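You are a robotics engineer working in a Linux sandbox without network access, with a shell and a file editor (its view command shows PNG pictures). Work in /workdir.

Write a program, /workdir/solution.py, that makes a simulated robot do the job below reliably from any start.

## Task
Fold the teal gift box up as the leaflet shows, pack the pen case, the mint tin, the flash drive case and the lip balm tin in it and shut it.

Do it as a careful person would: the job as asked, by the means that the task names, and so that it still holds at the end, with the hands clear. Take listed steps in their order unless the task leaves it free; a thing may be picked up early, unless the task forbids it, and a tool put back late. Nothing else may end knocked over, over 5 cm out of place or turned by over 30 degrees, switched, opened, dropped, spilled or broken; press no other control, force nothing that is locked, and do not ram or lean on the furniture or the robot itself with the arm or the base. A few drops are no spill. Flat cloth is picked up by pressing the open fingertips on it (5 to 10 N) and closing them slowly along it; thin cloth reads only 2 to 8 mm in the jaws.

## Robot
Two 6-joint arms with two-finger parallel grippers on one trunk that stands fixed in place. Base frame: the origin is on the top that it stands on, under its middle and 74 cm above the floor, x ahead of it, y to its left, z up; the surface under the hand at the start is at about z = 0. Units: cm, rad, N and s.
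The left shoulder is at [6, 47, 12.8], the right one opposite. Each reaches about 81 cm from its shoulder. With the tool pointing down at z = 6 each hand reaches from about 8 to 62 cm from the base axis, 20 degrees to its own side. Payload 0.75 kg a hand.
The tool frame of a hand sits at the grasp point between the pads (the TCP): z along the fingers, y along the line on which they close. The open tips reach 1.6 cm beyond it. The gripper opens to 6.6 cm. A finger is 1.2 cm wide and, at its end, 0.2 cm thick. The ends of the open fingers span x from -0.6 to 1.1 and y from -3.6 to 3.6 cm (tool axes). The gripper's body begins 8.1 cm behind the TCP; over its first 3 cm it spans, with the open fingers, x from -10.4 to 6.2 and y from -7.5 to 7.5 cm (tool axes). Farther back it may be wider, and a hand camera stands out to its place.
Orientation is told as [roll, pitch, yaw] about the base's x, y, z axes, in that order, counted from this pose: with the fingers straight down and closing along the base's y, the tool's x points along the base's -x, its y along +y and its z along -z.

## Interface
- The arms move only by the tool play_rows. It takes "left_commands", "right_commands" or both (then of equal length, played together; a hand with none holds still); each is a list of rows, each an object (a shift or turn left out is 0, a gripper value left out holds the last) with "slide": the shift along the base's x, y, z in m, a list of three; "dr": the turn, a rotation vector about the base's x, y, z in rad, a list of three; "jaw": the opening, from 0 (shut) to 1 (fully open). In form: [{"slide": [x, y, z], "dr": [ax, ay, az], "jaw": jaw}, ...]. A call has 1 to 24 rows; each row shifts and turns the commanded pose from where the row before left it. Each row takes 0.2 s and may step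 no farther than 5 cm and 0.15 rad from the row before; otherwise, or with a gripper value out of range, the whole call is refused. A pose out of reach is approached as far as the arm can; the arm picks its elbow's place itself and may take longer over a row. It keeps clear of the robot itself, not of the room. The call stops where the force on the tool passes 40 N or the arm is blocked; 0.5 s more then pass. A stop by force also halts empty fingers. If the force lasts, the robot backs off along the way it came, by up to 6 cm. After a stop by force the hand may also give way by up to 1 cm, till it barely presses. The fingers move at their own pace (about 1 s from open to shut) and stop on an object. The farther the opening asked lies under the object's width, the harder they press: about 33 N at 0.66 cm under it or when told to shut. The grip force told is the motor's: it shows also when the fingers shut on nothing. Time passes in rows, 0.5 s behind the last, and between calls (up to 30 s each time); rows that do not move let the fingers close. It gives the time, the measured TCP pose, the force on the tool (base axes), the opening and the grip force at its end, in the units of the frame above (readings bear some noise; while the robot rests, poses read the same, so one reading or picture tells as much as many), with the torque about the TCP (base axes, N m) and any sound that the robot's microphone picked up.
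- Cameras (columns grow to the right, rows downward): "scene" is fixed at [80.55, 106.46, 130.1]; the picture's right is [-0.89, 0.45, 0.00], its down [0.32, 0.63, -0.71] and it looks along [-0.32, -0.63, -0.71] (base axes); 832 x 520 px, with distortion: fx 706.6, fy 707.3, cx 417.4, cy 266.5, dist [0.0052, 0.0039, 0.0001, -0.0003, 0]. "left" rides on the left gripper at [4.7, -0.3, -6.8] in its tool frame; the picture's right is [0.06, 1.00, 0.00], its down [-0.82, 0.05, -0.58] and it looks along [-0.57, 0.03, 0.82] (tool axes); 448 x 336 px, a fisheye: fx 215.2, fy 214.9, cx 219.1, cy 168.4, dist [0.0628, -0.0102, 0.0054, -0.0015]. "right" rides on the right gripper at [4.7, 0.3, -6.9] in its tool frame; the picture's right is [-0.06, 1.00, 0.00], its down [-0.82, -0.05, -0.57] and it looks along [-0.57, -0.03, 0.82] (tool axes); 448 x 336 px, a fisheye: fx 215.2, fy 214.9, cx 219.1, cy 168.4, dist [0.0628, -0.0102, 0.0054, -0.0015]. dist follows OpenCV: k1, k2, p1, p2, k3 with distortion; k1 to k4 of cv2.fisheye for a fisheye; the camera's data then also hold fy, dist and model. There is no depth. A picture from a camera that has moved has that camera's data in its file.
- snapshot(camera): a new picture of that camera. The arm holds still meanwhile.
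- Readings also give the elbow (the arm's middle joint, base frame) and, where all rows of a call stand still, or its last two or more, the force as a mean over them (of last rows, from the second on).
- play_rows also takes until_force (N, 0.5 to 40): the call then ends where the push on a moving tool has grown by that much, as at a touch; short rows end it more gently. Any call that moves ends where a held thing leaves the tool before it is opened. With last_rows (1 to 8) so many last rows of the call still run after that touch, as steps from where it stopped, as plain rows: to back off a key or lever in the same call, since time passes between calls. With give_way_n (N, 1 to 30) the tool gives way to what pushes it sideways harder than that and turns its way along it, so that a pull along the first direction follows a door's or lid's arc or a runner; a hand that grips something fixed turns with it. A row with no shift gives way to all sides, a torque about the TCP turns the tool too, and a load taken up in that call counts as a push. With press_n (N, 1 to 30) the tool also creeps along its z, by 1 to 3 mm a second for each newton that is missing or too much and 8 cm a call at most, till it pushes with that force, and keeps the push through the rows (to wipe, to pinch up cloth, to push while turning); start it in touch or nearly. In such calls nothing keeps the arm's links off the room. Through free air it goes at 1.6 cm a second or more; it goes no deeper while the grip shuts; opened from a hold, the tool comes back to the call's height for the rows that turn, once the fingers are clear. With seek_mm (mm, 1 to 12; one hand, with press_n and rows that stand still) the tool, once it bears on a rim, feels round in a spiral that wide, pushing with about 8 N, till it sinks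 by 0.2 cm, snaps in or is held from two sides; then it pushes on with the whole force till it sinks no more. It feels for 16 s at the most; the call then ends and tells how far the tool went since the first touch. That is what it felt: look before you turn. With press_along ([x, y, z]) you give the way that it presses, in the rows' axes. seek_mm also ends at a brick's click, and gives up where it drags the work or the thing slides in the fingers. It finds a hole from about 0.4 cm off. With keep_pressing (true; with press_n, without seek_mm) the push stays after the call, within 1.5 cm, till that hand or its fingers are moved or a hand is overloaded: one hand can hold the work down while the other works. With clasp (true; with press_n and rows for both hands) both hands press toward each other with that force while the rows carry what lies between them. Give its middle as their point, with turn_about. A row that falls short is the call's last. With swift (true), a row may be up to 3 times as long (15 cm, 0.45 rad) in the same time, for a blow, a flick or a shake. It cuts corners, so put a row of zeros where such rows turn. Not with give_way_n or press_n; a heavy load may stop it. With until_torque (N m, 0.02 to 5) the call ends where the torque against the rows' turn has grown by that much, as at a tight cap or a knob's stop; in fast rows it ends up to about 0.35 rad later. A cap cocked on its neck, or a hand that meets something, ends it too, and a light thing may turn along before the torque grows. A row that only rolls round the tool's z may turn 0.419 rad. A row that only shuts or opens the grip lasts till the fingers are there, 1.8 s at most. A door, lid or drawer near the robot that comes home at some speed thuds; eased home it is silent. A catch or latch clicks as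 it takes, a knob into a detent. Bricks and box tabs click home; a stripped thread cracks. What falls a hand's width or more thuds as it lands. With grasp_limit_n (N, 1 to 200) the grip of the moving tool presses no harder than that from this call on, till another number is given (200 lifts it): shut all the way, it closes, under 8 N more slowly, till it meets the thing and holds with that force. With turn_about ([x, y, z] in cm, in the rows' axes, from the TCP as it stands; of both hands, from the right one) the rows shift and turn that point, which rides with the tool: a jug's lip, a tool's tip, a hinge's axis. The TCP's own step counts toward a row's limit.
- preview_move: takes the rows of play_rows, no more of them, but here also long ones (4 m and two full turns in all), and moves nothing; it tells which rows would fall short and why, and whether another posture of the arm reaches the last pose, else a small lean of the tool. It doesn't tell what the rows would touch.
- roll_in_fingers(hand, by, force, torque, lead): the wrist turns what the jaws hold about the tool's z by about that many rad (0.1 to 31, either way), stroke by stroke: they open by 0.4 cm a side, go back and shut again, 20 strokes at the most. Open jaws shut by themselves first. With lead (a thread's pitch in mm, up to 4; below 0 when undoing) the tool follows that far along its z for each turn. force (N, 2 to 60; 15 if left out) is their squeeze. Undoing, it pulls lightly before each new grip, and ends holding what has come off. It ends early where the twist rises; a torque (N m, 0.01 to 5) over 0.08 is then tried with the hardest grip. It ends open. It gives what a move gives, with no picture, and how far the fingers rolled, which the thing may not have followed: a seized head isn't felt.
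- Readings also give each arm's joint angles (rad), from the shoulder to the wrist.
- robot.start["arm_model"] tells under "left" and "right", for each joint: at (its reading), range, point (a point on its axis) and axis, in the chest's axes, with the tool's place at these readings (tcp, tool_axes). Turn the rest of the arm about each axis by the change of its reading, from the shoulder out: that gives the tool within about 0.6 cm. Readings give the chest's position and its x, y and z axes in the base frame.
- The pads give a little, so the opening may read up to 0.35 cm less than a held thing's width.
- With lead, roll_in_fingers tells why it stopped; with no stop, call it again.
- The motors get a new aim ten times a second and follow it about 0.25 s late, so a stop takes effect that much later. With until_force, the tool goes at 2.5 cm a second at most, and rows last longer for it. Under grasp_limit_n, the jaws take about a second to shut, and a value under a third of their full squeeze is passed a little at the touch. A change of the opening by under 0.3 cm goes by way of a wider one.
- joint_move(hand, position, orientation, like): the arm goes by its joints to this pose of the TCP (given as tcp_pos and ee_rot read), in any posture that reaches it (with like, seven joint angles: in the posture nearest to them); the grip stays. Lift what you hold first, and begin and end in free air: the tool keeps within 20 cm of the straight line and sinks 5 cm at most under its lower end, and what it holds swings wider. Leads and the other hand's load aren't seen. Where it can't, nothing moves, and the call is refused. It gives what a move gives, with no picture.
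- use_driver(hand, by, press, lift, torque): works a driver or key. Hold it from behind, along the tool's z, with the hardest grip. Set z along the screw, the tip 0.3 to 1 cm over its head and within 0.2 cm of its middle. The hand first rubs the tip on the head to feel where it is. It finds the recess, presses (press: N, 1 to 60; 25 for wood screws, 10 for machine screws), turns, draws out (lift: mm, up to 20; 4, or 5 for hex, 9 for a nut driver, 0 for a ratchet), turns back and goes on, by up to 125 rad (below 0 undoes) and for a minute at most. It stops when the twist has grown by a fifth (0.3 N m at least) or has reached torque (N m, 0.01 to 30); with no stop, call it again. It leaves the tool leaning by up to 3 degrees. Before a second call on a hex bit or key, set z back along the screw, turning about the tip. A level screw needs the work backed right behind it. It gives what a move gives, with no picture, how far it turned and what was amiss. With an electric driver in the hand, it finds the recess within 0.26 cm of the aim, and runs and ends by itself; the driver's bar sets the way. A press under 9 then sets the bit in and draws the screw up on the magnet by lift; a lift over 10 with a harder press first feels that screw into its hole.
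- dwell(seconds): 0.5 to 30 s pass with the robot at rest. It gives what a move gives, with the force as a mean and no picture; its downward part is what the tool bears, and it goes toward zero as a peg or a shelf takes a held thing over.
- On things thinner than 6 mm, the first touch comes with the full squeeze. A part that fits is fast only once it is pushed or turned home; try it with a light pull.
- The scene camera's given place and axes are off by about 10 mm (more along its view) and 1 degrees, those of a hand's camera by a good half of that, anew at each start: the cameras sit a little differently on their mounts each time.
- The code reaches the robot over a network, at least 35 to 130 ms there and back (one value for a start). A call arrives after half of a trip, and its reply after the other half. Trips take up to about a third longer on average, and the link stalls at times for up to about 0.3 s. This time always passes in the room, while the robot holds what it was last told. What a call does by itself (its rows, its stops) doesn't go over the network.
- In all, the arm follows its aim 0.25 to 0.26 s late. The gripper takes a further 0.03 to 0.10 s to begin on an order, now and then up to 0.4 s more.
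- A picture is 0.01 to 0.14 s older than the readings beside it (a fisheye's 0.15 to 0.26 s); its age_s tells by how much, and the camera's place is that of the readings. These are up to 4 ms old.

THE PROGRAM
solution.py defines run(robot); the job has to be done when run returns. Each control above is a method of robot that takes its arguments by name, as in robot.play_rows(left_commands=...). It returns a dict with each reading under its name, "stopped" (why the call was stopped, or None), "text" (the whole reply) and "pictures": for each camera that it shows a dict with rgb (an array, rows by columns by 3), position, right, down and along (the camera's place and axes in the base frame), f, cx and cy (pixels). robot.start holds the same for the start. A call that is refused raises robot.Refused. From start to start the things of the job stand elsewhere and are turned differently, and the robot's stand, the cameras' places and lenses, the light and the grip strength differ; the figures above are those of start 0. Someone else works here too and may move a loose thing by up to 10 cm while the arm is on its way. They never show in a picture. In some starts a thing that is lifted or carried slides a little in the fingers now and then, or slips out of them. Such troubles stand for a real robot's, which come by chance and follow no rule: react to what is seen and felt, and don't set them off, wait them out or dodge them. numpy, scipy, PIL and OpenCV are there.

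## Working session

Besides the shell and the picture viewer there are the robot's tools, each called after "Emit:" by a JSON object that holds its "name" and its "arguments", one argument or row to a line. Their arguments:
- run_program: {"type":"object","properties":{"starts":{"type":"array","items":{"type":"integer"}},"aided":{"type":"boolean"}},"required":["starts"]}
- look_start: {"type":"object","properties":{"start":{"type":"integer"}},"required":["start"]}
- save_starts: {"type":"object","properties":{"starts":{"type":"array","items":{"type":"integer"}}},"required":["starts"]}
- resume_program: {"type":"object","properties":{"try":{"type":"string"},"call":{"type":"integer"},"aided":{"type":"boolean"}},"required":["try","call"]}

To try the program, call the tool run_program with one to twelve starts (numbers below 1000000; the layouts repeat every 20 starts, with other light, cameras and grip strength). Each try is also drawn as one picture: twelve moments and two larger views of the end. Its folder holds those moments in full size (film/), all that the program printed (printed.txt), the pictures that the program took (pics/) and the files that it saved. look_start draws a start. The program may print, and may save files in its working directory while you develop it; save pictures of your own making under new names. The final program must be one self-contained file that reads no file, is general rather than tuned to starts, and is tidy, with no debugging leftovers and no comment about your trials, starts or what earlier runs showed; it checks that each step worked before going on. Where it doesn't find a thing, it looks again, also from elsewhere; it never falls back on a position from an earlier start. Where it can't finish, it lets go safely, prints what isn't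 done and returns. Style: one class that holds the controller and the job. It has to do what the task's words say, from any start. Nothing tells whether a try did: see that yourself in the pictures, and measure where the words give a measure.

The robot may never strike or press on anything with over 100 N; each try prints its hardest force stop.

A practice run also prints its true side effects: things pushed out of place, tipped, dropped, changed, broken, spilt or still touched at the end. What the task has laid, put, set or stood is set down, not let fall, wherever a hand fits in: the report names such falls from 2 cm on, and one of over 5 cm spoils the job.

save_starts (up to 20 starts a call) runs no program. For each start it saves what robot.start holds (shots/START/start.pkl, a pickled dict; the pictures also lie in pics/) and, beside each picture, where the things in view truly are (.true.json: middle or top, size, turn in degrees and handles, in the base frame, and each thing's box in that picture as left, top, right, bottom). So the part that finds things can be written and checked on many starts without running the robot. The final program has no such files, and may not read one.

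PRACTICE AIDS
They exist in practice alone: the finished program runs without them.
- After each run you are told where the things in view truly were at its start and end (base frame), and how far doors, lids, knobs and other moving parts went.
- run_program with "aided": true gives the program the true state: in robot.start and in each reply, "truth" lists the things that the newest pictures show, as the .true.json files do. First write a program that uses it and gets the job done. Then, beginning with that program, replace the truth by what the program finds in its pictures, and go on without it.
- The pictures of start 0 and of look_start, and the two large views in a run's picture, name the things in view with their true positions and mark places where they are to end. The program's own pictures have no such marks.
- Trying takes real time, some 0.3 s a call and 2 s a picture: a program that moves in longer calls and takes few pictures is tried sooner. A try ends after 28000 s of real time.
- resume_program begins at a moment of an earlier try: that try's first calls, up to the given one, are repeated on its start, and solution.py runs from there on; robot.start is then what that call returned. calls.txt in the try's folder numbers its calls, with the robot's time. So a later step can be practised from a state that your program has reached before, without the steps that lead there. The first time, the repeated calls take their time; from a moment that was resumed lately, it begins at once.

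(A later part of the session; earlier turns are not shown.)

View /workdir/v/m0.png

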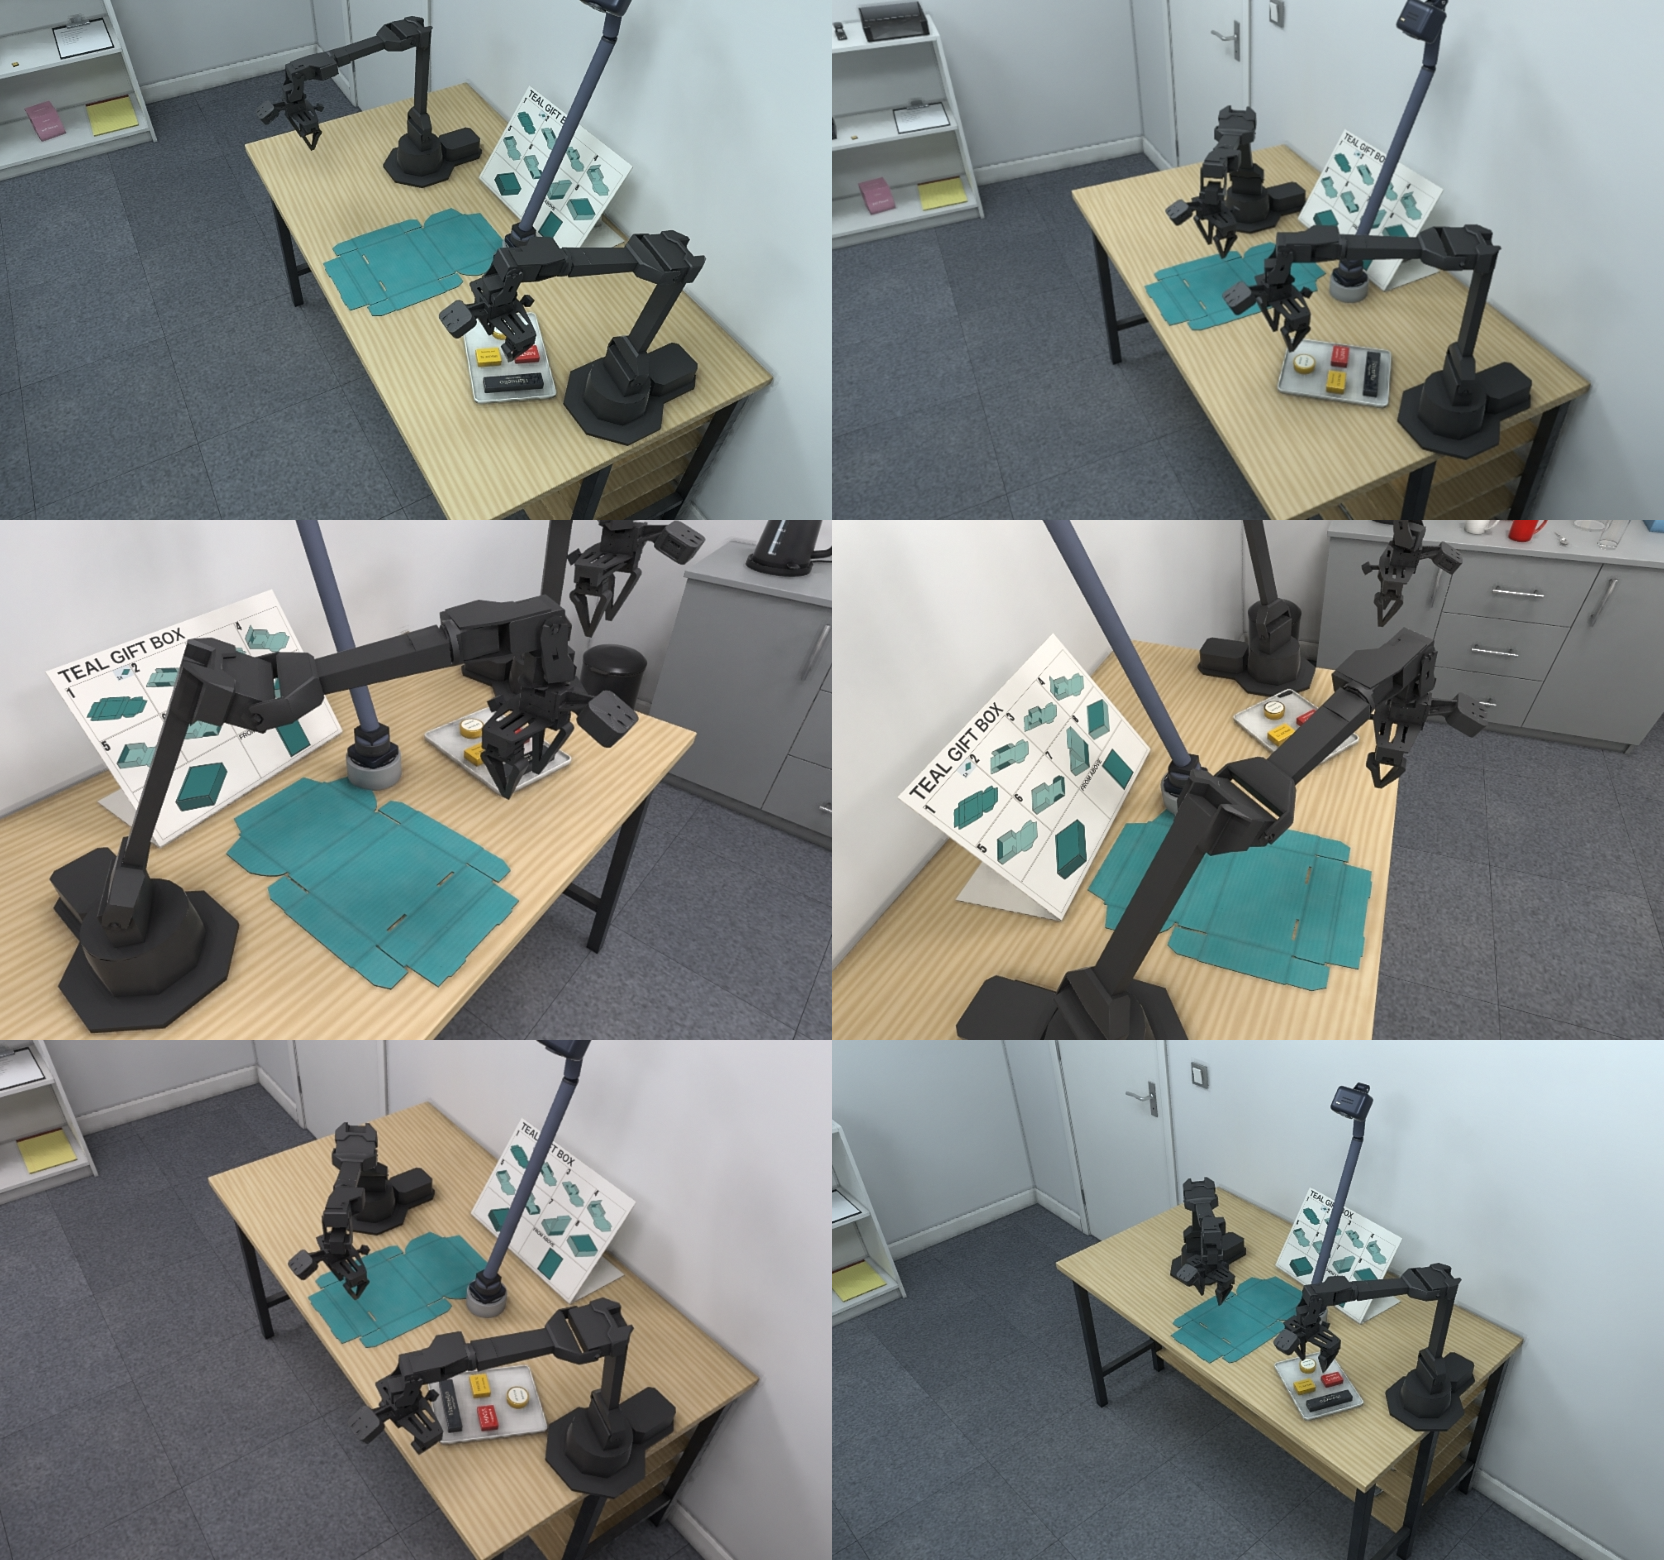

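View /workdir/v/m1.png

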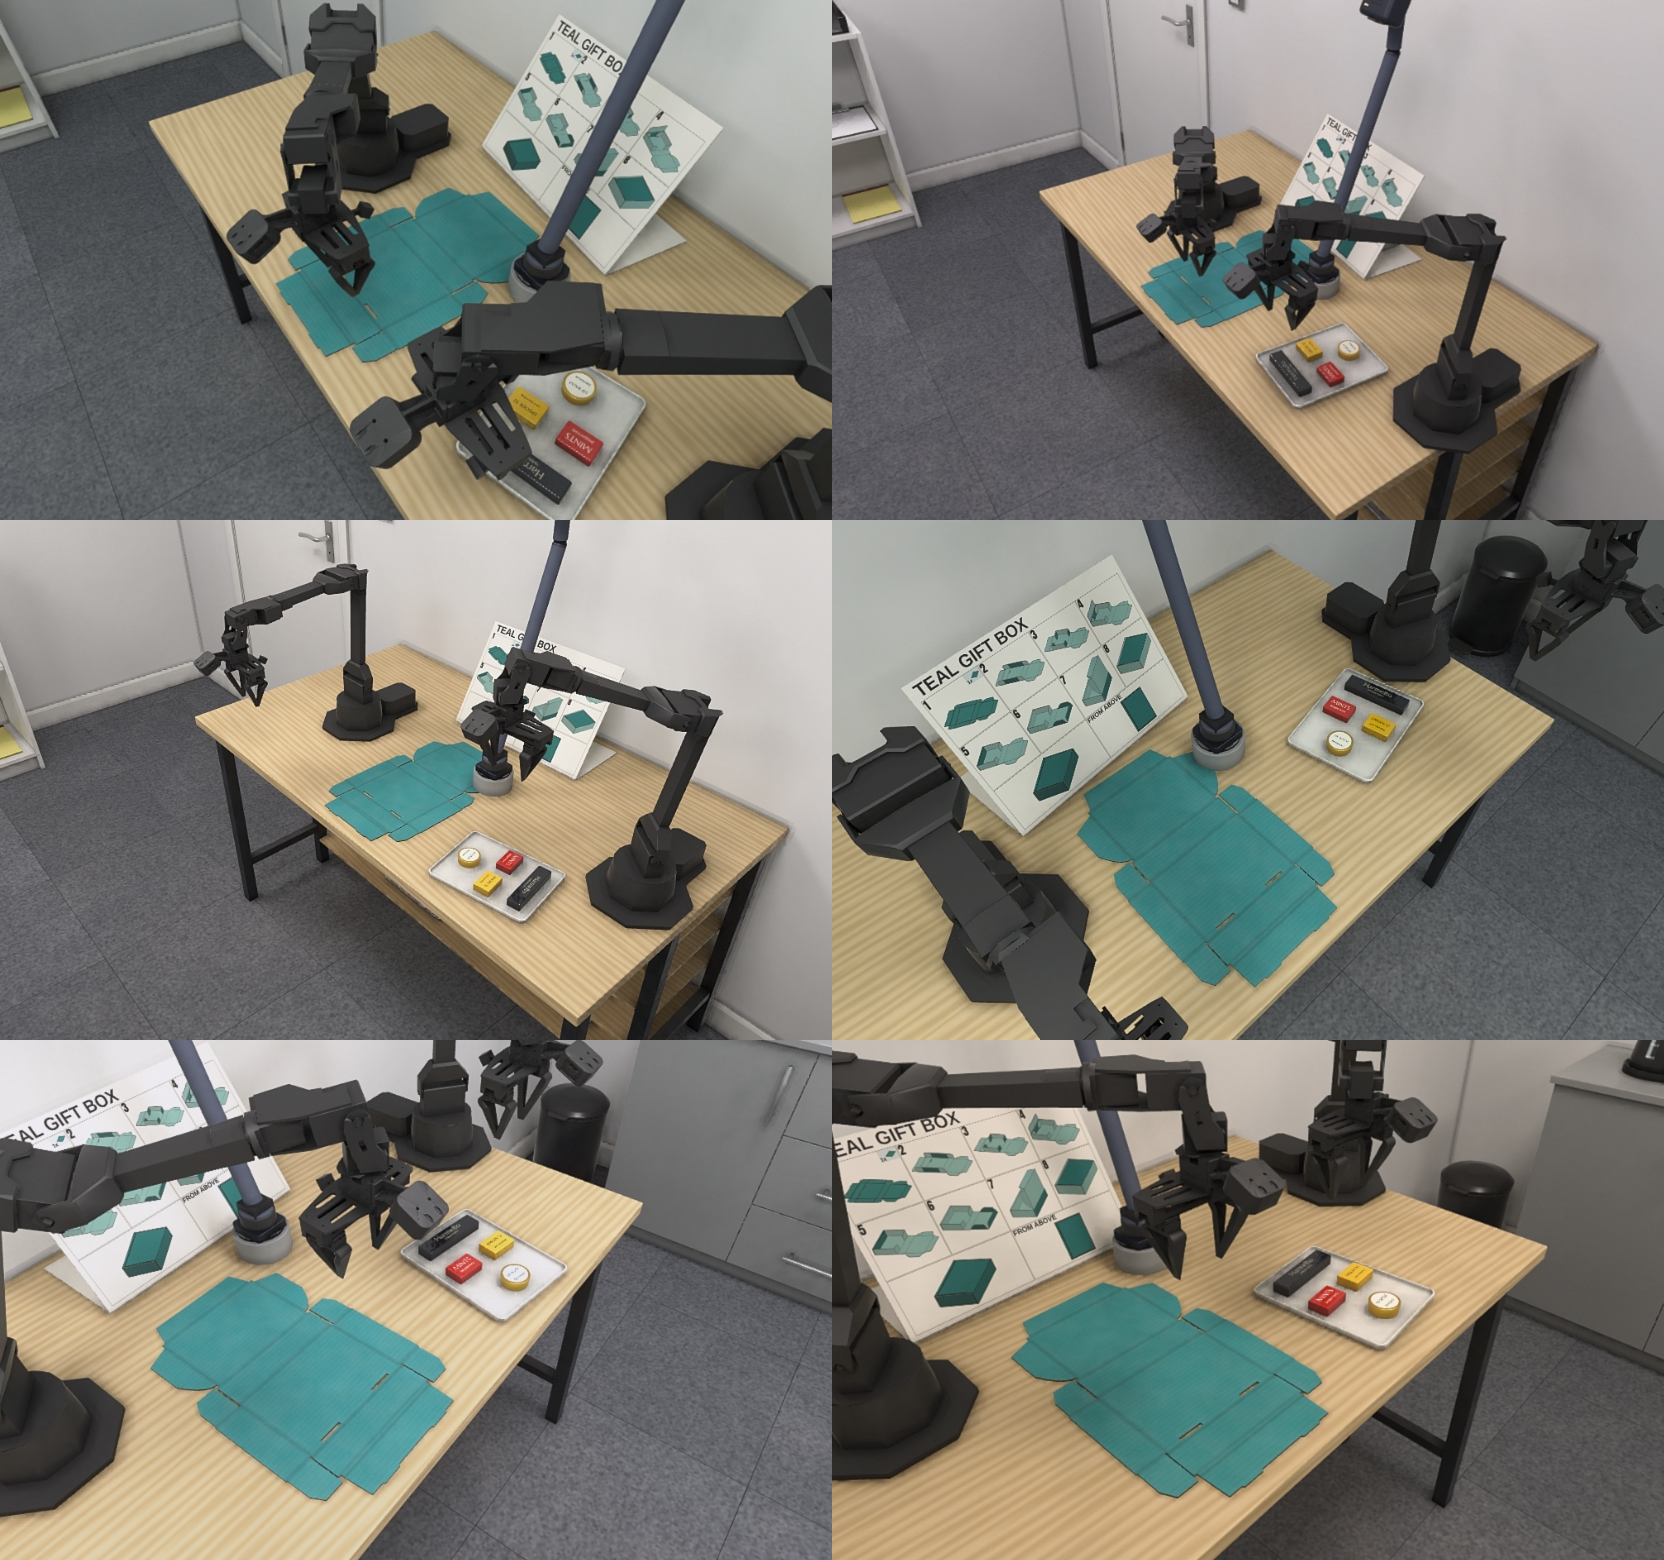

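View /workdir/v/m2.png

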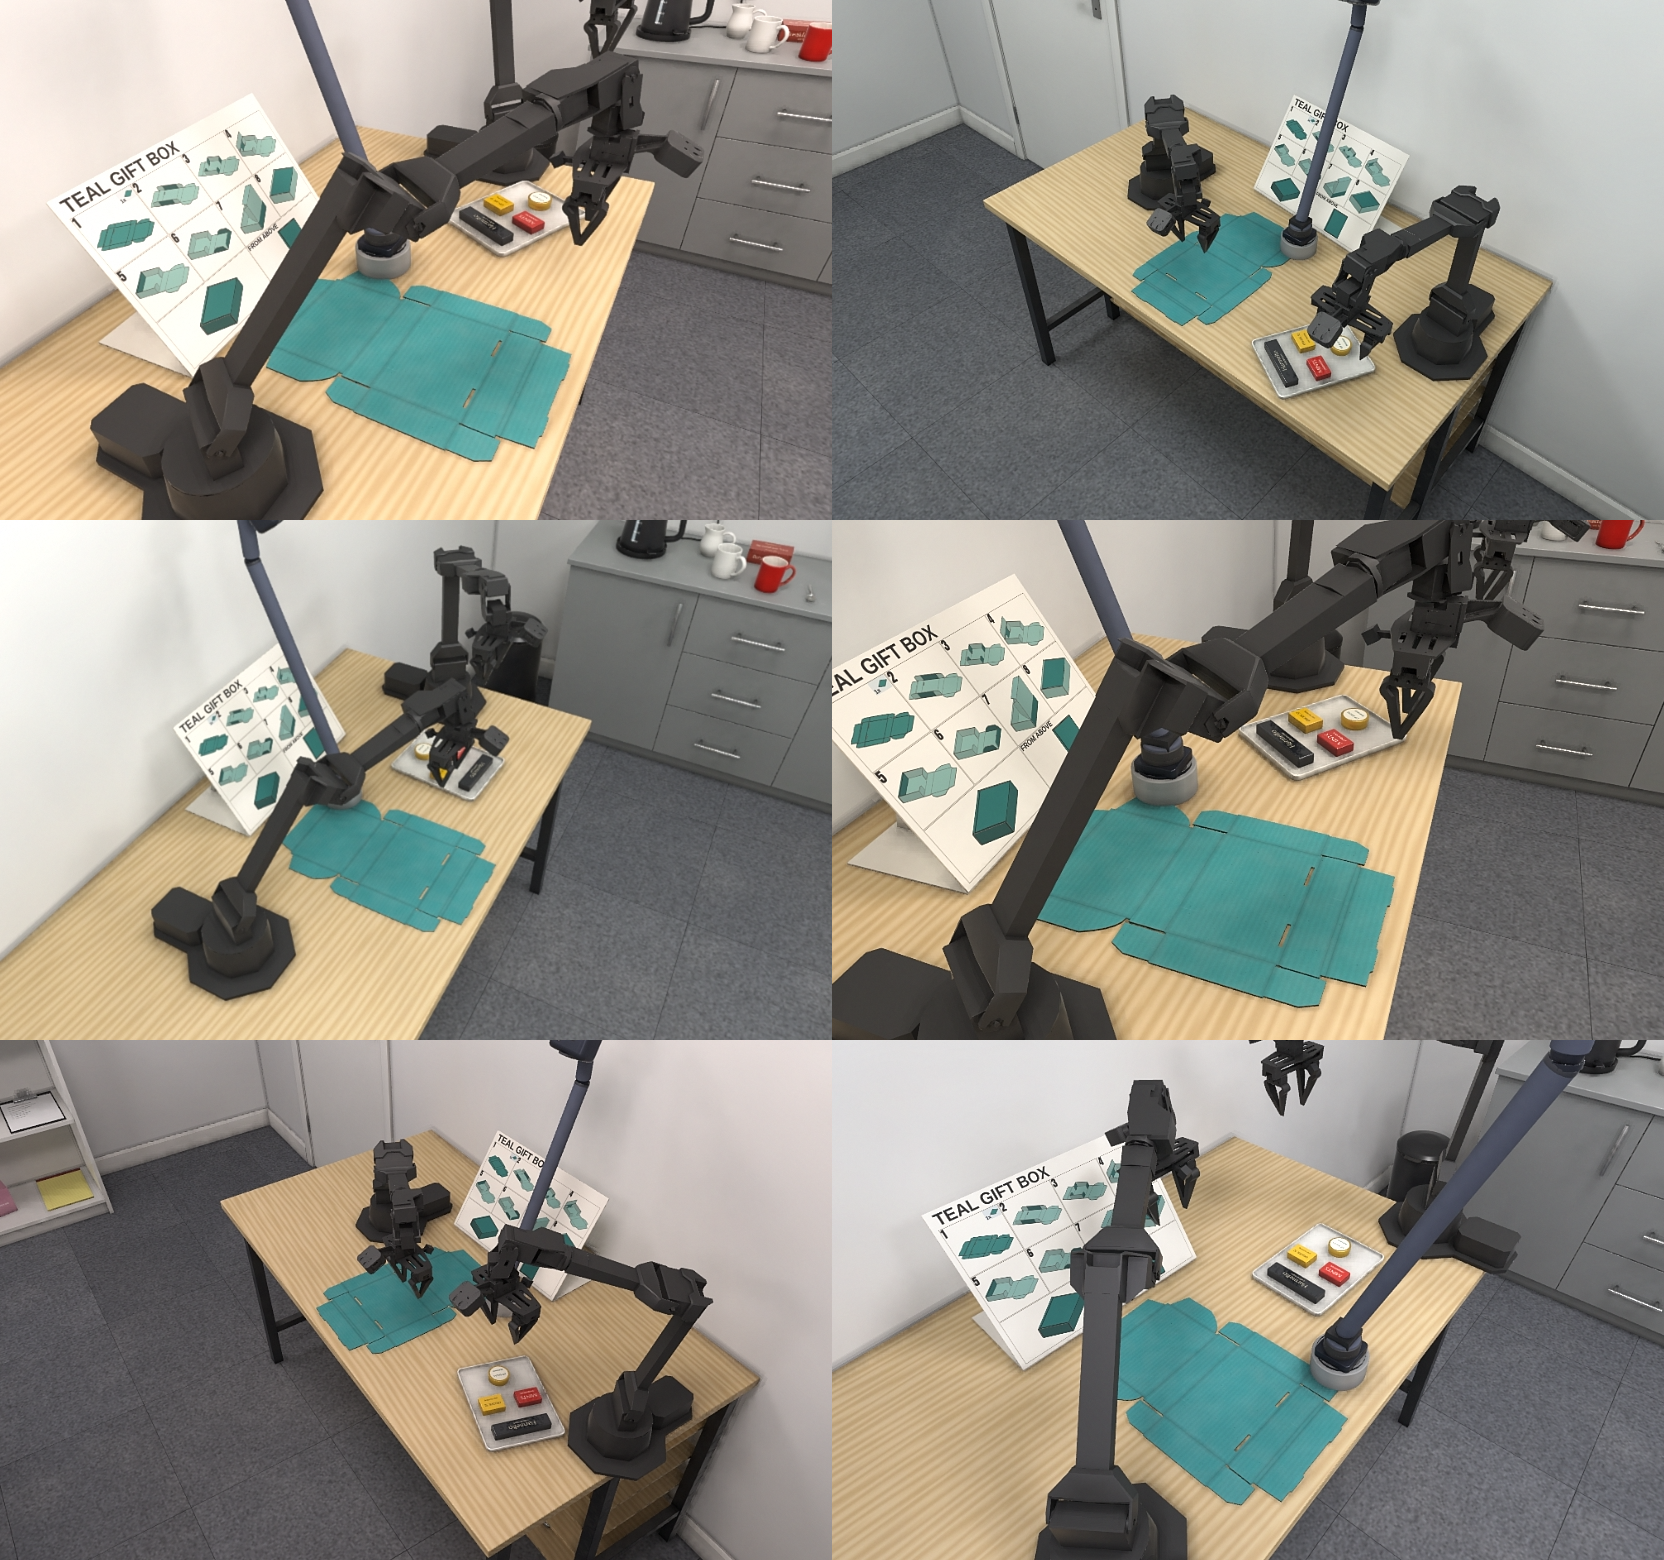

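```bash
cd /workdir; python3 -c "
import cv2, numpy as np
a=cv2.imread('shots/11/pics/000_scene.png')[50:310,0:300]
b=cv2.imread('shots/9/pics/000_scene.png')[30:320,60:370]
a=cv2.resize(a,None,fx=5,fy=5,interpolation=cv2.INTER_CUBIC)
cv2.imwrite('v/a.png',a)
b=cv2.resize(b,None,fx=5,fy=5,interpolation=cv2.INTER_CUBIC)
cv2.imwrite('v/b.png',b)
"
python3 -c "
import json
for s in range(20):
    for c in ['scene','left','right']:
        for t in json.load(open(f'/workdir/shots/{s}/pics/000_{c}.true.json'))['things']:
            if s in (2,9,11,12,15,17) and 'moves' in t and c=='scene': print(s,{k:v for k,v in t.items() if k not in('box','moves')})
" | head -90
```

```text
2 {'name': 'teal gift box right front ear', 'centre': [29.7, -5.0, 0.2], 'handles': [[32.0, -5.4, 0.2]], 'axis': [0.0, -1.0, 0.0], 'pivot': [26.8, -4.9, 0.2], 'now': -0.0, 'shut_open': [90.0, 0.0]}
2 {'name': 'teal gift box inner wall', 'centre': [34.8, -17.0, 0.2], 'handles': [[36.3, -17.0, 0.2]], 'axis': [0.0, -1.0, 0.0], 'pivot': [32.5, -17.0, 0.2], 'now': 0.0, 'shut_open': [90.0, 0.0]}
2 {'name': 'teal gift box wall top', 'centre': [32.2, -17.0, 0.2], 'axis': [0.0, -1.0, 0.0], 'pivot': [31.8, -17.0, 0.2], 'now': -0.0, 'shut_open': [90.0, 0.0]}
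2 {'name': 'teal gift box front wall', 'centre': [29.5, -17.0, 0.2], 'axis': [0.0, -1.0, 0.0], 'pivot': [27.1, -17.0, 0.2], 'now': -0.0, 'shut_open': [90.0, 0.0]}
2 {'name': 'teal gift box right side', 'centre': [20.0, -5.0, 0.2], 'axis': [1.0, 0.0, 0.0], 'pivot': [20.0, -7.4, 0.2], 'now': 0.0, 'shut_open': [90.0, 0.0]}
2 {'name': 'teal gift box left front ear', 'centre': [29.7, -29.0, 0.2], 'handles': [[32.0, -28.1, 0.2]], 'axis': [0.0, -1.0, 0.0], 'pivot': [26.8, -29.1, 0.2], 'now': -0.0, 'shut_open': [90.0, 0.0]}
2 {'name': 'teal gift box right back ear', 'centre': [10.5, -5.0, 0.2], 'handles': [[8.5, -5.4, 0.2]], 'axis': [0.0, 1.0, 0.0], 'pivot': [13.1, -4.9, 0.2], 'now': 0.0, 'shut_open': [90.0, 0.0]}
2 {'name': 'teal gift box back wall', 'centre': [10.4, -17.0, 0.2], 'axis': [0.0, 1.0, 0.0], 'pivot': [12.8, -17.0, 0.2], 'now': -0.0, 'shut_open': [90.0, 0.0]}
2 {'name': 'teal gift box left side', 'centre': [20.0, -29.0, 0.2], 'axis': [-1.0, 0.0, 0.0], 'pivot': [20.0, -26.7, 0.2], 'now': 0.0, 'shut_open': [90.0, 0.0]}
9 {'name': 'teal gift box left front ear', 'centre': [29.7, -29.0, 0.2], 'handles': [[32.0, -28.0, 0.2]], 'axis': [0.0, -1.0, 0.0], 'pivot': [26.8, -29.1, 0.2], 'now': -0.0, 'shut_open': [90.0, 0.0]}
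9 {'name': 'teal gift box left side', 'centre': [20.0, -29.0, 0.2], 'axis': [-1.0, 0.0, 0.0], 'pivot': [20.0, -26.7, 0.2], 'now': 0.0, 'shut_open': [90.0, 0.0]}
9 {'name': 'teal gift box inner wall', 'centre': [34.8, -17.0, 0.2], 'handles': [[36.3, -17.0, 0.2]], 'axis': [0.0, -1.0, 0.0], 'pivot': [32.5, -17.0, 0.2], 'now': 0.0, 'shut_open': [90.0, 0.0]}
9 {'name': 'teal gift box wall top', 'centre': [32.2, -17.0, 0.2], 'axis': [0.0, -1.0, 0.0], 'pivot': [31.8, -17.0, 0.2], 'now': -0.0, 'shut_open': [90.0, 0.0]}
9 {'name': 'teal gift box front wall', 'centre': [29.5, -17.0, 0.2], 'axis': [0.0, -1.0, 0.0], 'pivot': [27.1, -17.0, 0.2], 'now': -0.0, 'shut_open': [90.0, 0.0]}
9 {'name': 'teal gift box left back ear', 'centre': [10.5, -29.0, 0.2], 'handles': [[8.5, -28.0, 0.2]], 'axis': [0.0, 1.0, 0.0], 'pivot': [13.1, -29.1, 0.2], 'now': 0.0, 'shut_open': [90.0, 0.0]}
11 {'name': 'teal gift box front wall', 'centre': [39.5, -17.0, 0.2], 'axis': [0.0, -1.0, 0.0], 'pivot': [37.1, -17.0, 0.2], 'now': -0.0, 'shut_open': [90.0, 0.0]}
11 {'name': 'teal gift box wall top', 'centre': [42.2, -17.0, 0.2], 'axis': [0.0, -1.0, 0.0], 'pivot': [41.8, -17.0, 0.2], 'now': -0.0, 'shut_open': [90.0, 0.0]}
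11 {'name': 'teal gift box right side', 'centre': [30.0, -5.0, 0.2], 'axis': [1.0, 0.0, 0.0], 'pivot': [30.0, -7.4, 0.2], 'now': 0.0, 'shut_open': [90.0, 0.0]}
11 {'name': 'teal gift box back wall', 'centre': [20.4, -17.0, 0.2], 'axis': [0.0, 1.0, 0.0], 'pivot': [22.8, -17.0, 0.2], 'now': -0.0, 'shut_open': [90.0, 0.0]}
11 {'name': 'teal gift box right front ear', 'centre': [39.7, -5.0, 0.2], 'handles': [[42.0, -5.4, 0.2]], 'axis': [0.0, -1.0, 0.0], 'pivot': [36.8, -4.9, 0.2], 'now': -0.0, 'shut_open': [90.0, 0.0]}
11 {'name': 'teal gift box inner wall', 'centre': [44.8, -17.0, 0.2], 'handles': [[46.3, -17.0, 0.2]], 'axis': [0.0, -1.0, 0.0], 'pivot': [42.5, -17.0, 0.2], 'now': 0.0, 'shut_open': [90.0, 0.0]}
11 {'name': 'teal gift box left side', 'centre': [30.0, -29.0, 0.2], 'axis': [-1.0, 0.0, 0.0], 'pivot': [30.0, -26.7, 0.2], 'now': 0.0, 'shut_open': [90.0, 0.0]}
11 {'name': 'teal gift box right back ear', 'centre': [20.5, -5.0, 0.2], 'handles': [[18.5, -5.4, 0.2]], 'axis': [0.0, 1.0, 0.0], 'pivot': [23.1, -4.9, 0.2], 'now': 0.0, 'shut_open': [90.0, 0.0]}
11 {'name': 'teal gift box left front ear', 'centre': [39.7, -29.0, 0.2], 'handles': [[42.0, -28.1, 0.2]], 'axis': [0.0, -1.0, 0.0], 'pivot': [36.8, -29.1, 0.2], 'now': -0.0, 'shut_open': [90.0, 0.0]}
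12 {'name': 'teal gift box right front ear', 'centre': [29.7, -5.0, 0.2], 'handles': [[32.0, -5.4, 0.2]], 'axis': [0.0, -1.0, 0.0], 'pivot': [26.8, -4.9, 0.2], 'now': -0.0, 'shut_open': [90.0, 0.0]}
12 {'name': 'teal gift box inner wall', 'centre': [34.8, -17.0, 0.2], 'handles': [[36.3, -17.0, 0.2]], 'axis': [0.0, -1.0, 0.0], 'pivot': [32.5, -17.0, 0.2], 'now': 0.0, 'shut_open': [90.0, 0.0]}
12 {'name': 'teal gift box wall top', 'centre': [32.2, -17.0, 0.2], 'axis': [0.0, -1.0, 0.0], 'pivot': [31.8, -17.0, 0.2], 'now': -0.0, 'shut_open': [90.0, 0.0]}
12 {'name': 'teal gift box front wall', 'centre': [29.5, -17.0, 0.2], 'axis': [0.0, -1.0, 0.0], 'pivot': [27.1, -17.0, 0.2], 'now': -0.0, 'shut_open': [90.0, 0.0]}
12 {'name': 'teal gift box right side', 'centre': [20.0, -5.0, 0.2], 'axis': [1.0, 0.0, 0.0], 'pivot': [20.0, -7.4, 0.2], 'now': 0.0, 'shut_open': [90.0, 0.0]}
12 {'name': 'teal gift box right back ear', 'centre': [10.5, -5.0, 0.2], 'handles': [[8.5, -5.4, 0.2]], 'axis': [0.0, 1.0, 0.0], 'pivot': [13.1, -4.9, 0.2], 'now': 0.0, 'shut_open': [90.0, 0.0]}
12 {'name': 'teal gift box left front ear', 'centre': [29.7, -29.0, 0.2], 'handles': [[32.0, -28.1, 0.2]], 'axis': [0.0, -1.0, 0.0], 'pivot': [26.8, -29.1, 0.2], 'now': -0.0, 'shut_open': [90.0, 0.0]}
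12 {'name': 'teal gift box back wall', 'centre': [10.4, -17.0, 0.2], 'axis': [0.0, 1.0, 0.0], 'pivot': [12.8, -17.0, 0.2], 'now': -0.0, 'shut_open': [90.0, 0.0]}
12 {'name': 'teal gift box left side', 'centre': [20.0, -29.0, 0.2], 'axis': [-1.0, 0.0, 0.0], 'pivot': [20.0, -26.7, 0.2], 'now': 0.0, 'shut_open': [90.0, 0.0]}
15 {'name': 'teal gift box right front ear', 'centre': [29.7, -5.0, 0.2], 'handles': [[32.0, -5.4, 0.2]], 'axis': [0.0, -1.0, 0.0], 'pivot': [26.8, -4.9, 0.2], 'now': -0.0, 'shut_open': [90.0, 0.0]}
15 {'name': 'teal gift box inner wall', 'centre': [34.8, -17.0, 0.2], 'handles': [[36.3, -17.0, 0.2]], 'axis': [0.0, -1.0, 0.0], 'pivot': [32.5, -17.0, 0.2], 'now': 0.0, 'shut_open': [90.0, 0.0]}
15 {'name': 'teal gift box wall top', 'centre': [32.2, -17.0, 0.2], 'axis': [0.0, -1.0, 0.0], 'pivot': [31.8, -17.0, 0.2], 'now': -0.0, 'shut_open': [90.0, 0.0]}
15 {'name': 'teal gift box front wall', 'centre': [29.5, -17.0, 0.2], 'axis': [0.0, -1.0, 0.0], 'pivot': [27.1, -17.0, 0.2], 'now': -0.0, 'shut_open': [90.0, 0.0]}
15 {'name': 'teal gift box right side', 'centre': [20.0, -5.0, 0.2], 'axis': [1.0, 0.0, 0.0], 'pivot': [20.0, -7.4, 0.2], 'now': 0.0, 'shut_open': [90.0, 0.0]}
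15 {'name': 'teal gift box left front ear', 'centre': [29.7, -29.0, 0.2], 'handles': [[32.0, -28.1, 0.2]], 'axis': [0.0, -1.0, 0.0], 'pivot': [26.8, -29.1, 0.2], 'now': -0.0, 'shut_open': [90.0, 0.0]}
15 {'name': 'teal gift box right back ear', 'centre': [10.5, -5.0, 0.2], 'handles': [[8.5, -5.4, 0.2]], 'axis': [0.0, 1.0, 0.0], 'pivot': [13.1, -4.9, 0.2], 'now': 0.0, 'shut_open': [90.0, 0.0]}
15 {'name': 'teal gift box back wall', 'centre': [10.4, -17.0, 0.2], 'axis': [0.0, 1.0, 0.0], 'pivot': [12.8, -17.0, 0.2], 'now': -0.0, 'shut_open': [90.0, 0.0]}
15 {'name': 'teal gift box left side', 'centre': [20.0, -29.0, 0.2], 'axis': [-1.0, 0.0, 0.0], 'pivot': [20.0, -26.7, 0.2], 'now': 0.0, 'shut_open': [90.0, 0.0]}
17 {'name': 'teal gift box right lid wing', 'centre': [28.8, 6.0, 0.2], 'handles': [[29.9, 4.7, 0.2]], 'axis': [-1.0, 0.0, 0.0], 'pivot': [28.6, 7.8, 0.2], 'now': 0.0, 'shut_open': [90.0, 0.0]}
17 {'name': 'teal gift box lid flap', 'centre': [37.1, 17.0, 0.2], 'handles': [[38.3, 17.0, 0.2]], 'axis': [0.0, -1.0, 0.0], 'pivot': [35.2, 17.0, 0.2], 'now': 0.0, 'shut_open': [90.0, 0.0]}
17 {'name': 'teal gift box lid', 'centre': [28.6, 17.0, 0.2], 'axis': [0.0, -1.0, 0.0], 'pivot': [21.9, 17.0, 0.2], 'now': 0.0, 'shut_open': [90.0, 0.0]}
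17 {'name': 'teal gift box right back ear', 'centre': [19.5, 5.0, 0.2], 'handles': [[21.5, 5.4, 0.2]], 'axis': [0.0, -1.0, 0.0], 'pivot': [16.9, 4.9, 0.2], 'now': 0.0, 'shut_open': [90.0, 0.0]}
17 {'name': 'teal gift box back wall', 'centre': [19.6, 17.0, 0.2], 'axis': [0.0, -1.0, 0.0], 'pivot': [17.2, 17.0, 0.2], 'now': -0.0, 'shut_open': [90.0, 0.0]}
17 {'name': 'teal gift box left lid wing', 'centre': [28.9, 28.0, 0.2], 'handles': [[29.9, 29.3, 0.2]], 'axis': [1.0, 0.0, 0.0], 'pivot': [28.6, 26.2, 0.2], 'now': 0.0, 'shut_open': [90.0, 0.0]}
17 {'name': 'teal gift box right side', 'centre': [10.0, 5.0, 0.2], 'axis': [-1.0, 0.0, 0.0], 'pivot': [10.0, 7.4, 0.2], 'now': 0.0, 'shut_open': [90.0, 0.0]}
17 {'name': 'teal gift box left back ear', 'centre': [19.5, 29.0, 0.2], 'handles': [[21.5, 28.0, 0.2]], 'axis': [0.0, -1.0, 0.0], 'pivot': [16.9, 29.1, 0.2], 'now': 0.0, 'shut_open': [90.0, 0.0]}
```

View /workdir/v/a.png

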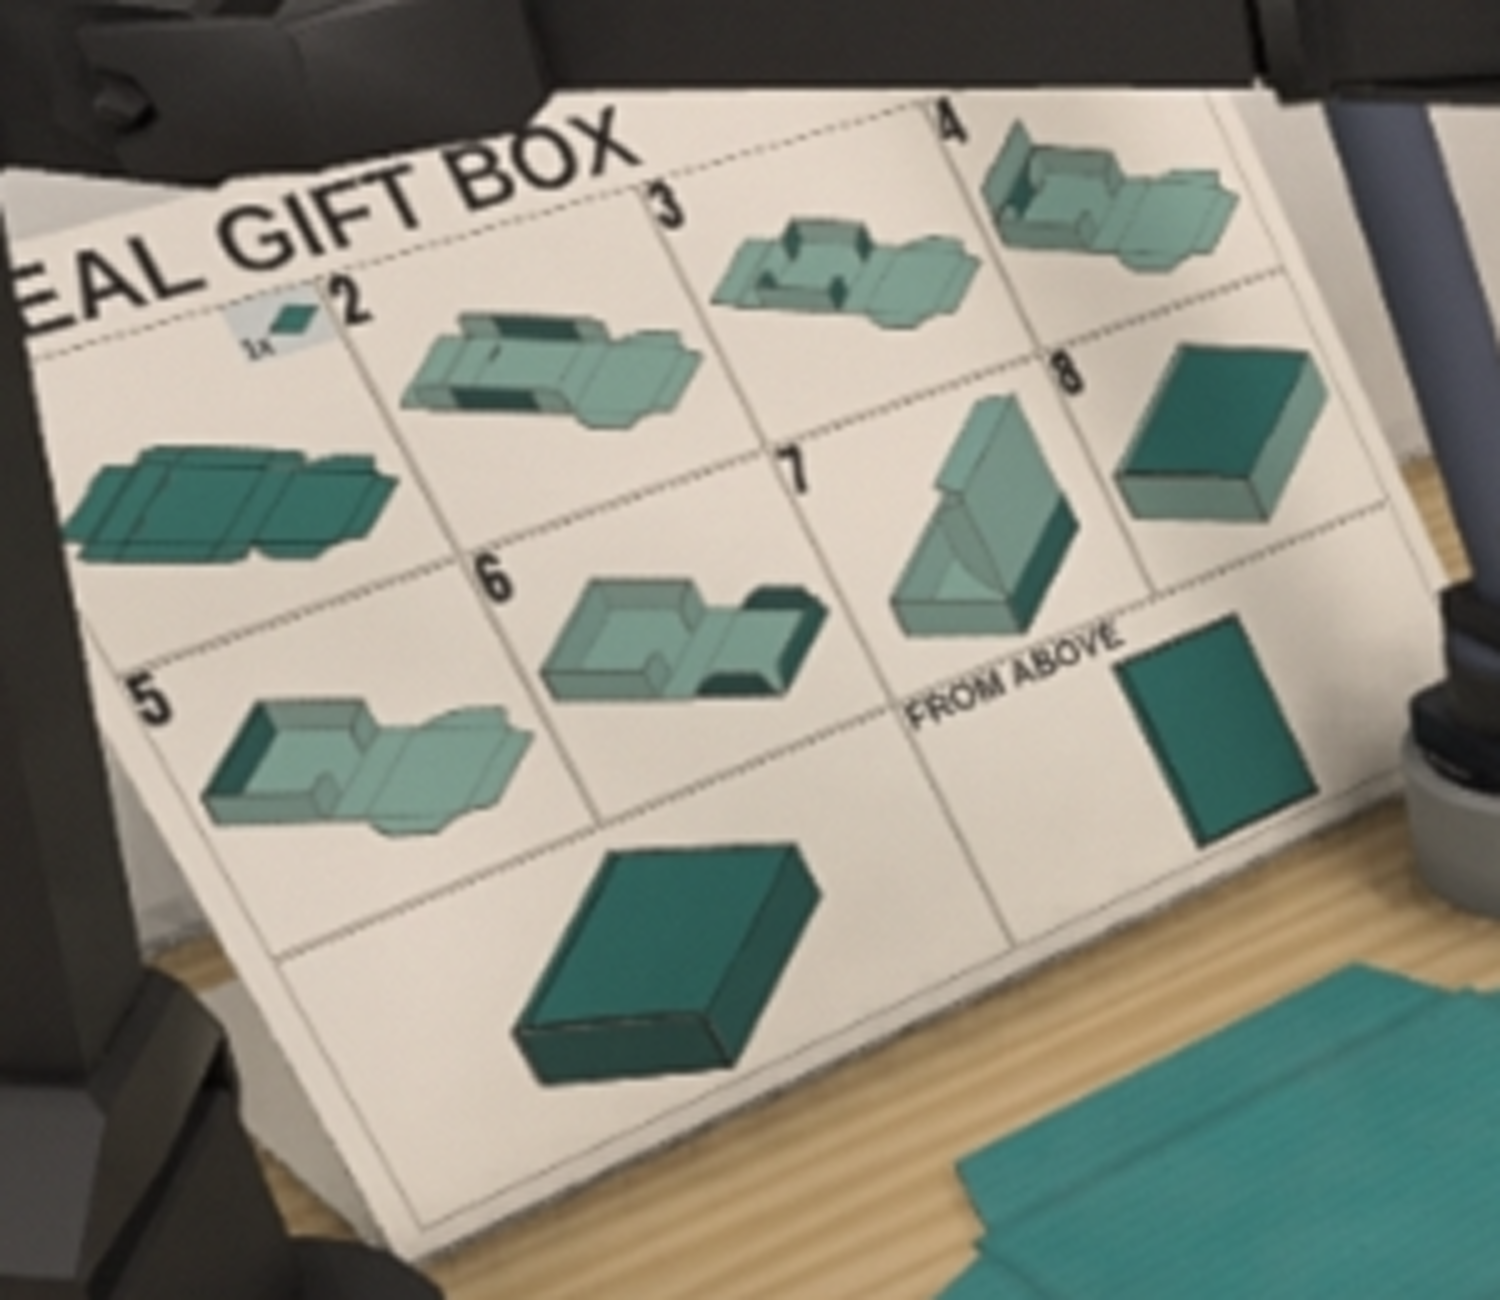

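```bash
cd /workdir; pip list 2>/dev/null | head -40; which gcc g++ cc clang; cat > cam.py <<'E'
import numpy as np, cv2, json
def load(path):
    d=json.load(open(path.replace('.png','.json')))
    d['rgb']=cv2.imread(path)[:,:,::-1].copy()
    return d
def proj(c,P):
    P=np.asarray(P,float)
    R=np.array([c['right'],c['down'],c['along']],float)
    q=(P-np.array(c['position']))@R.T
    k=c['dist']
    if c['model']=='fisheye':
        r=np.hypot(q[...,0],q[...,1])+1e-9; th=np.arctan2(r,q[...,2]); t2=th*th
        s=th*(1+t2*(k[0]+t2*(k[1]+t2*(k[2]+t2*k[3]))))/r
        x,y=q[...,0]*s,q[...,1]*s
    else:
        x,y=q[...,0]/q[...,2],q[...,1]/q[...,2]; r2=x*x+y*y
        s=1+r2*(k[0]+r2*(k[1]+r2*k[4]))
        x,y=x*s+2*k[2]*x*y+k[3]*(r2+2*x*x), y*s+k[2]*(r2+2*y*y)+2*k[3]*x*y
    return np.stack([c['f']*x+c['cx'],c['fy']*y+c['cy']],-1)
def rect(c,x0,x1,y0,y1,z=0.3,s=20):
    xs=np.arange(x0,x1,1/s); ys=np.arange(y1,y0,-1/s)
    X,Y=np.meshgrid(xs,ys)
    uv=proj(c,np.stack([X,Y,np.full_like(X,z)],-1)).astype(np.float32)
    return cv2.remap(c['rgb'],uv[...,0],uv[...,1],cv2.INTER_CUBIC)
E
python3 -c "
from cam import *
c=load('shots/9/pics/000_scene.png')
im=rect(c,-15,45,-37,8,s=25)[:,:,::-1].copy()
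for x in range(-15,45,5): cv2.line(im,((x+15)*25,0),((x+15)*25,15),(0,0,255),1); cv2.putText(im,str(x-20),((x+15)*25,30),0,.5,(0,0,255))
for y in range(-37,8,5): cv2.line(im,(0,(8-y)*25),(15,(8-y)*25),(0,0,255),1); cv2.putText(im,str(y+17),(18,(8-y)*25),0,.5,(0,0,255))
cv2.imwrite('v/a.png',im)
"
```

```text
which: no gcc in (/usr/local/sbin:/usr/local/bin:/usr/sbin:/usr/bin:/sbin:/bin)
which: no g++ in (/usr/local/sbin:/usr/local/bin:/usr/sbin:/usr/bin:/sbin:/bin)
which: no cc in (/usr/local/sbin:/usr/local/bin:/usr/sbin:/usr/bin:/sbin:/bin)
which: no clang in (/usr/local/sbin:/usr/local/bin:/usr/sbin:/usr/bin:/sbin:/bin)
```

View /workdir/v/a.png

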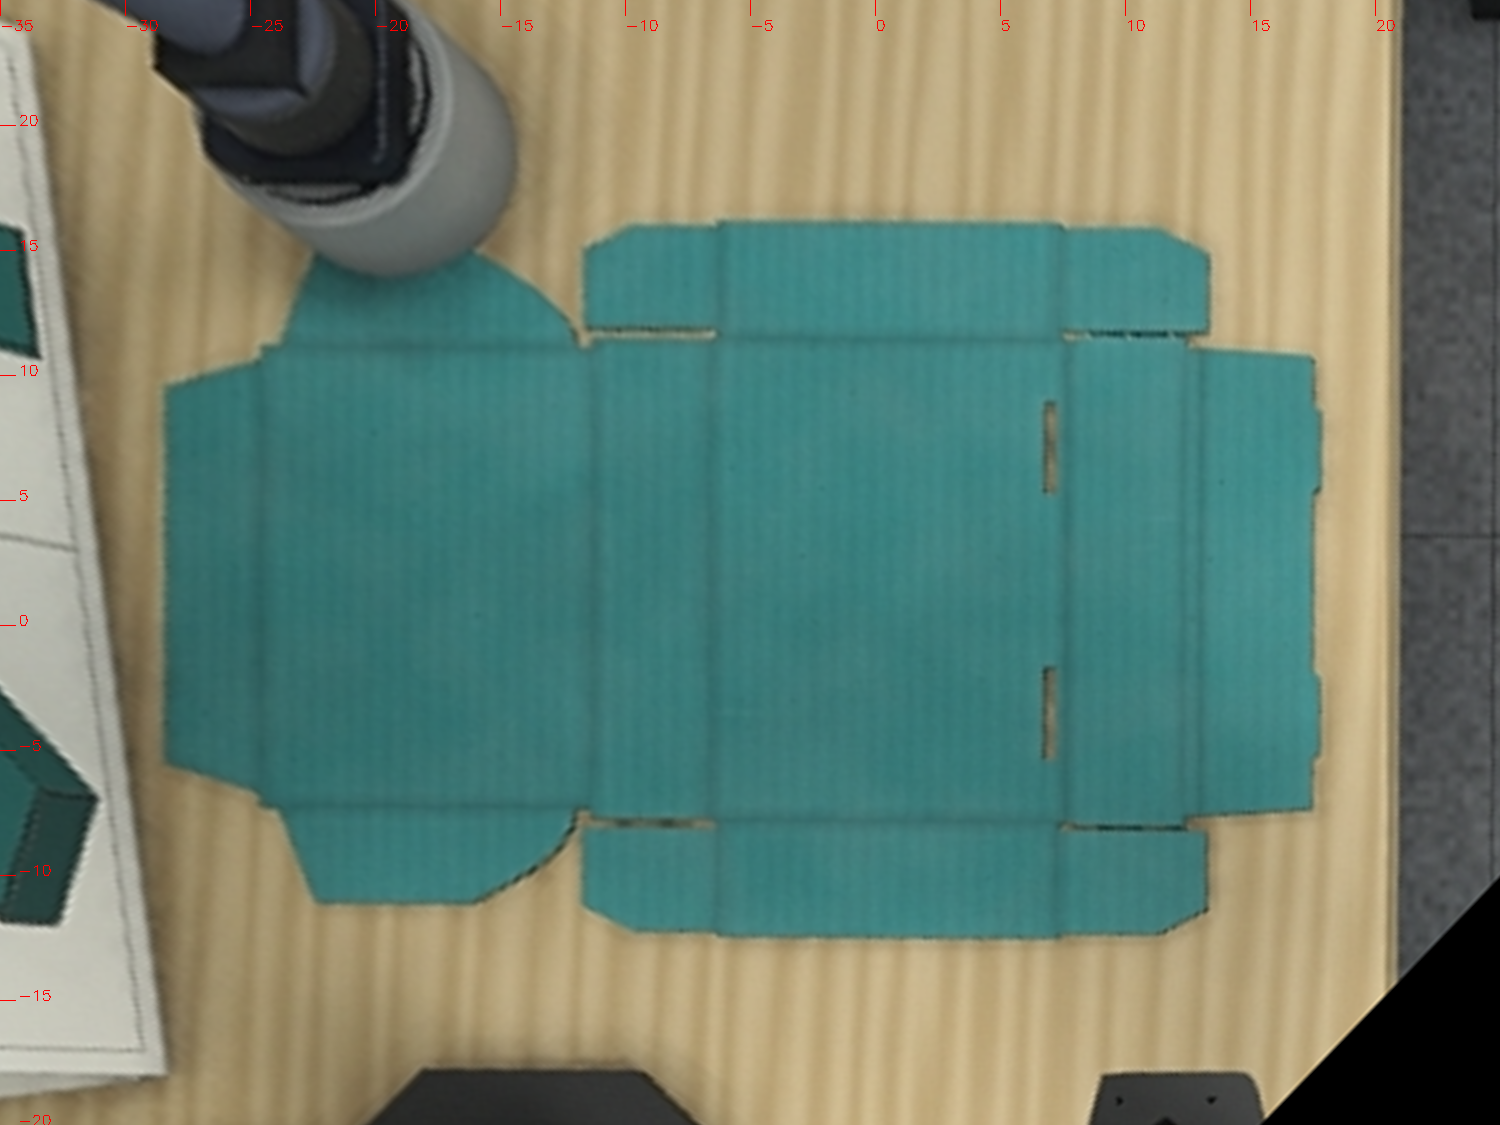

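```bash
cd /workdir; cat > solution.py <<'E'
import numpy as np, time, os, json
from scipy.spatial.transform import Rotation as Rot
R0=np.diag([-1.,1,-1])
def pose(r,h):
    return np.array(r[h+'_tcp_pos']), Rot.from_euler('xyz',r[h+'_ee_rot']).as_matrix()@R0
def run(robot):
    print(os.getcwd(), os.listdir('.'))
    s=robot.start
    print(s.keys())
    print(json.dumps(s.get('truth')))
    cur={h:pose(s,h) for h in('left','right')}
    def go(h,p,R,jaw=None,step=3.):
        p0,Ra=cur[h]
        rv=Rot.from_matrix(R@Ra.T).as_rotvec()
        n=int(max(np.linalg.norm(p-p0)/step,np.linalg.norm(rv)/.12))+1
        row={'slide':list((p-p0)/n/100),'dr':list(rv/n)}
        if jaw is not None: row['jaw']=jaw
        t=time.time()
        r=robot.play_rows(**{h+'_commands':[row]*n})
        cur[h]=(p,R)
        print('cmd',p,'real',time.time()-t, list(r.keys()), list(r['pictures'].keys()));print(r['text'])
        return r
    r=go('right',np.array([36,-14,20.]),R0)
    t=time.time(); r=robot.snapshot(camera='right'); print(time.time()-t, r['text'], r.keys())
    print(json.dumps(r.get('truth')))
    r=go('right',np.array([33,-14,10.]),Rot.from_euler('y',.5).as_matrix()@R0)
    r=robot.snapshot(camera='right')
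    r=go('right',np.array([33,-14,10.]),Rot.from_euler('y',.5).as_matrix()@R0,jaw=0)
    r=robot.snapshot(camera='right')
    r=robot.snapshot(camera='scene')
E
```

```text
(no output)
```

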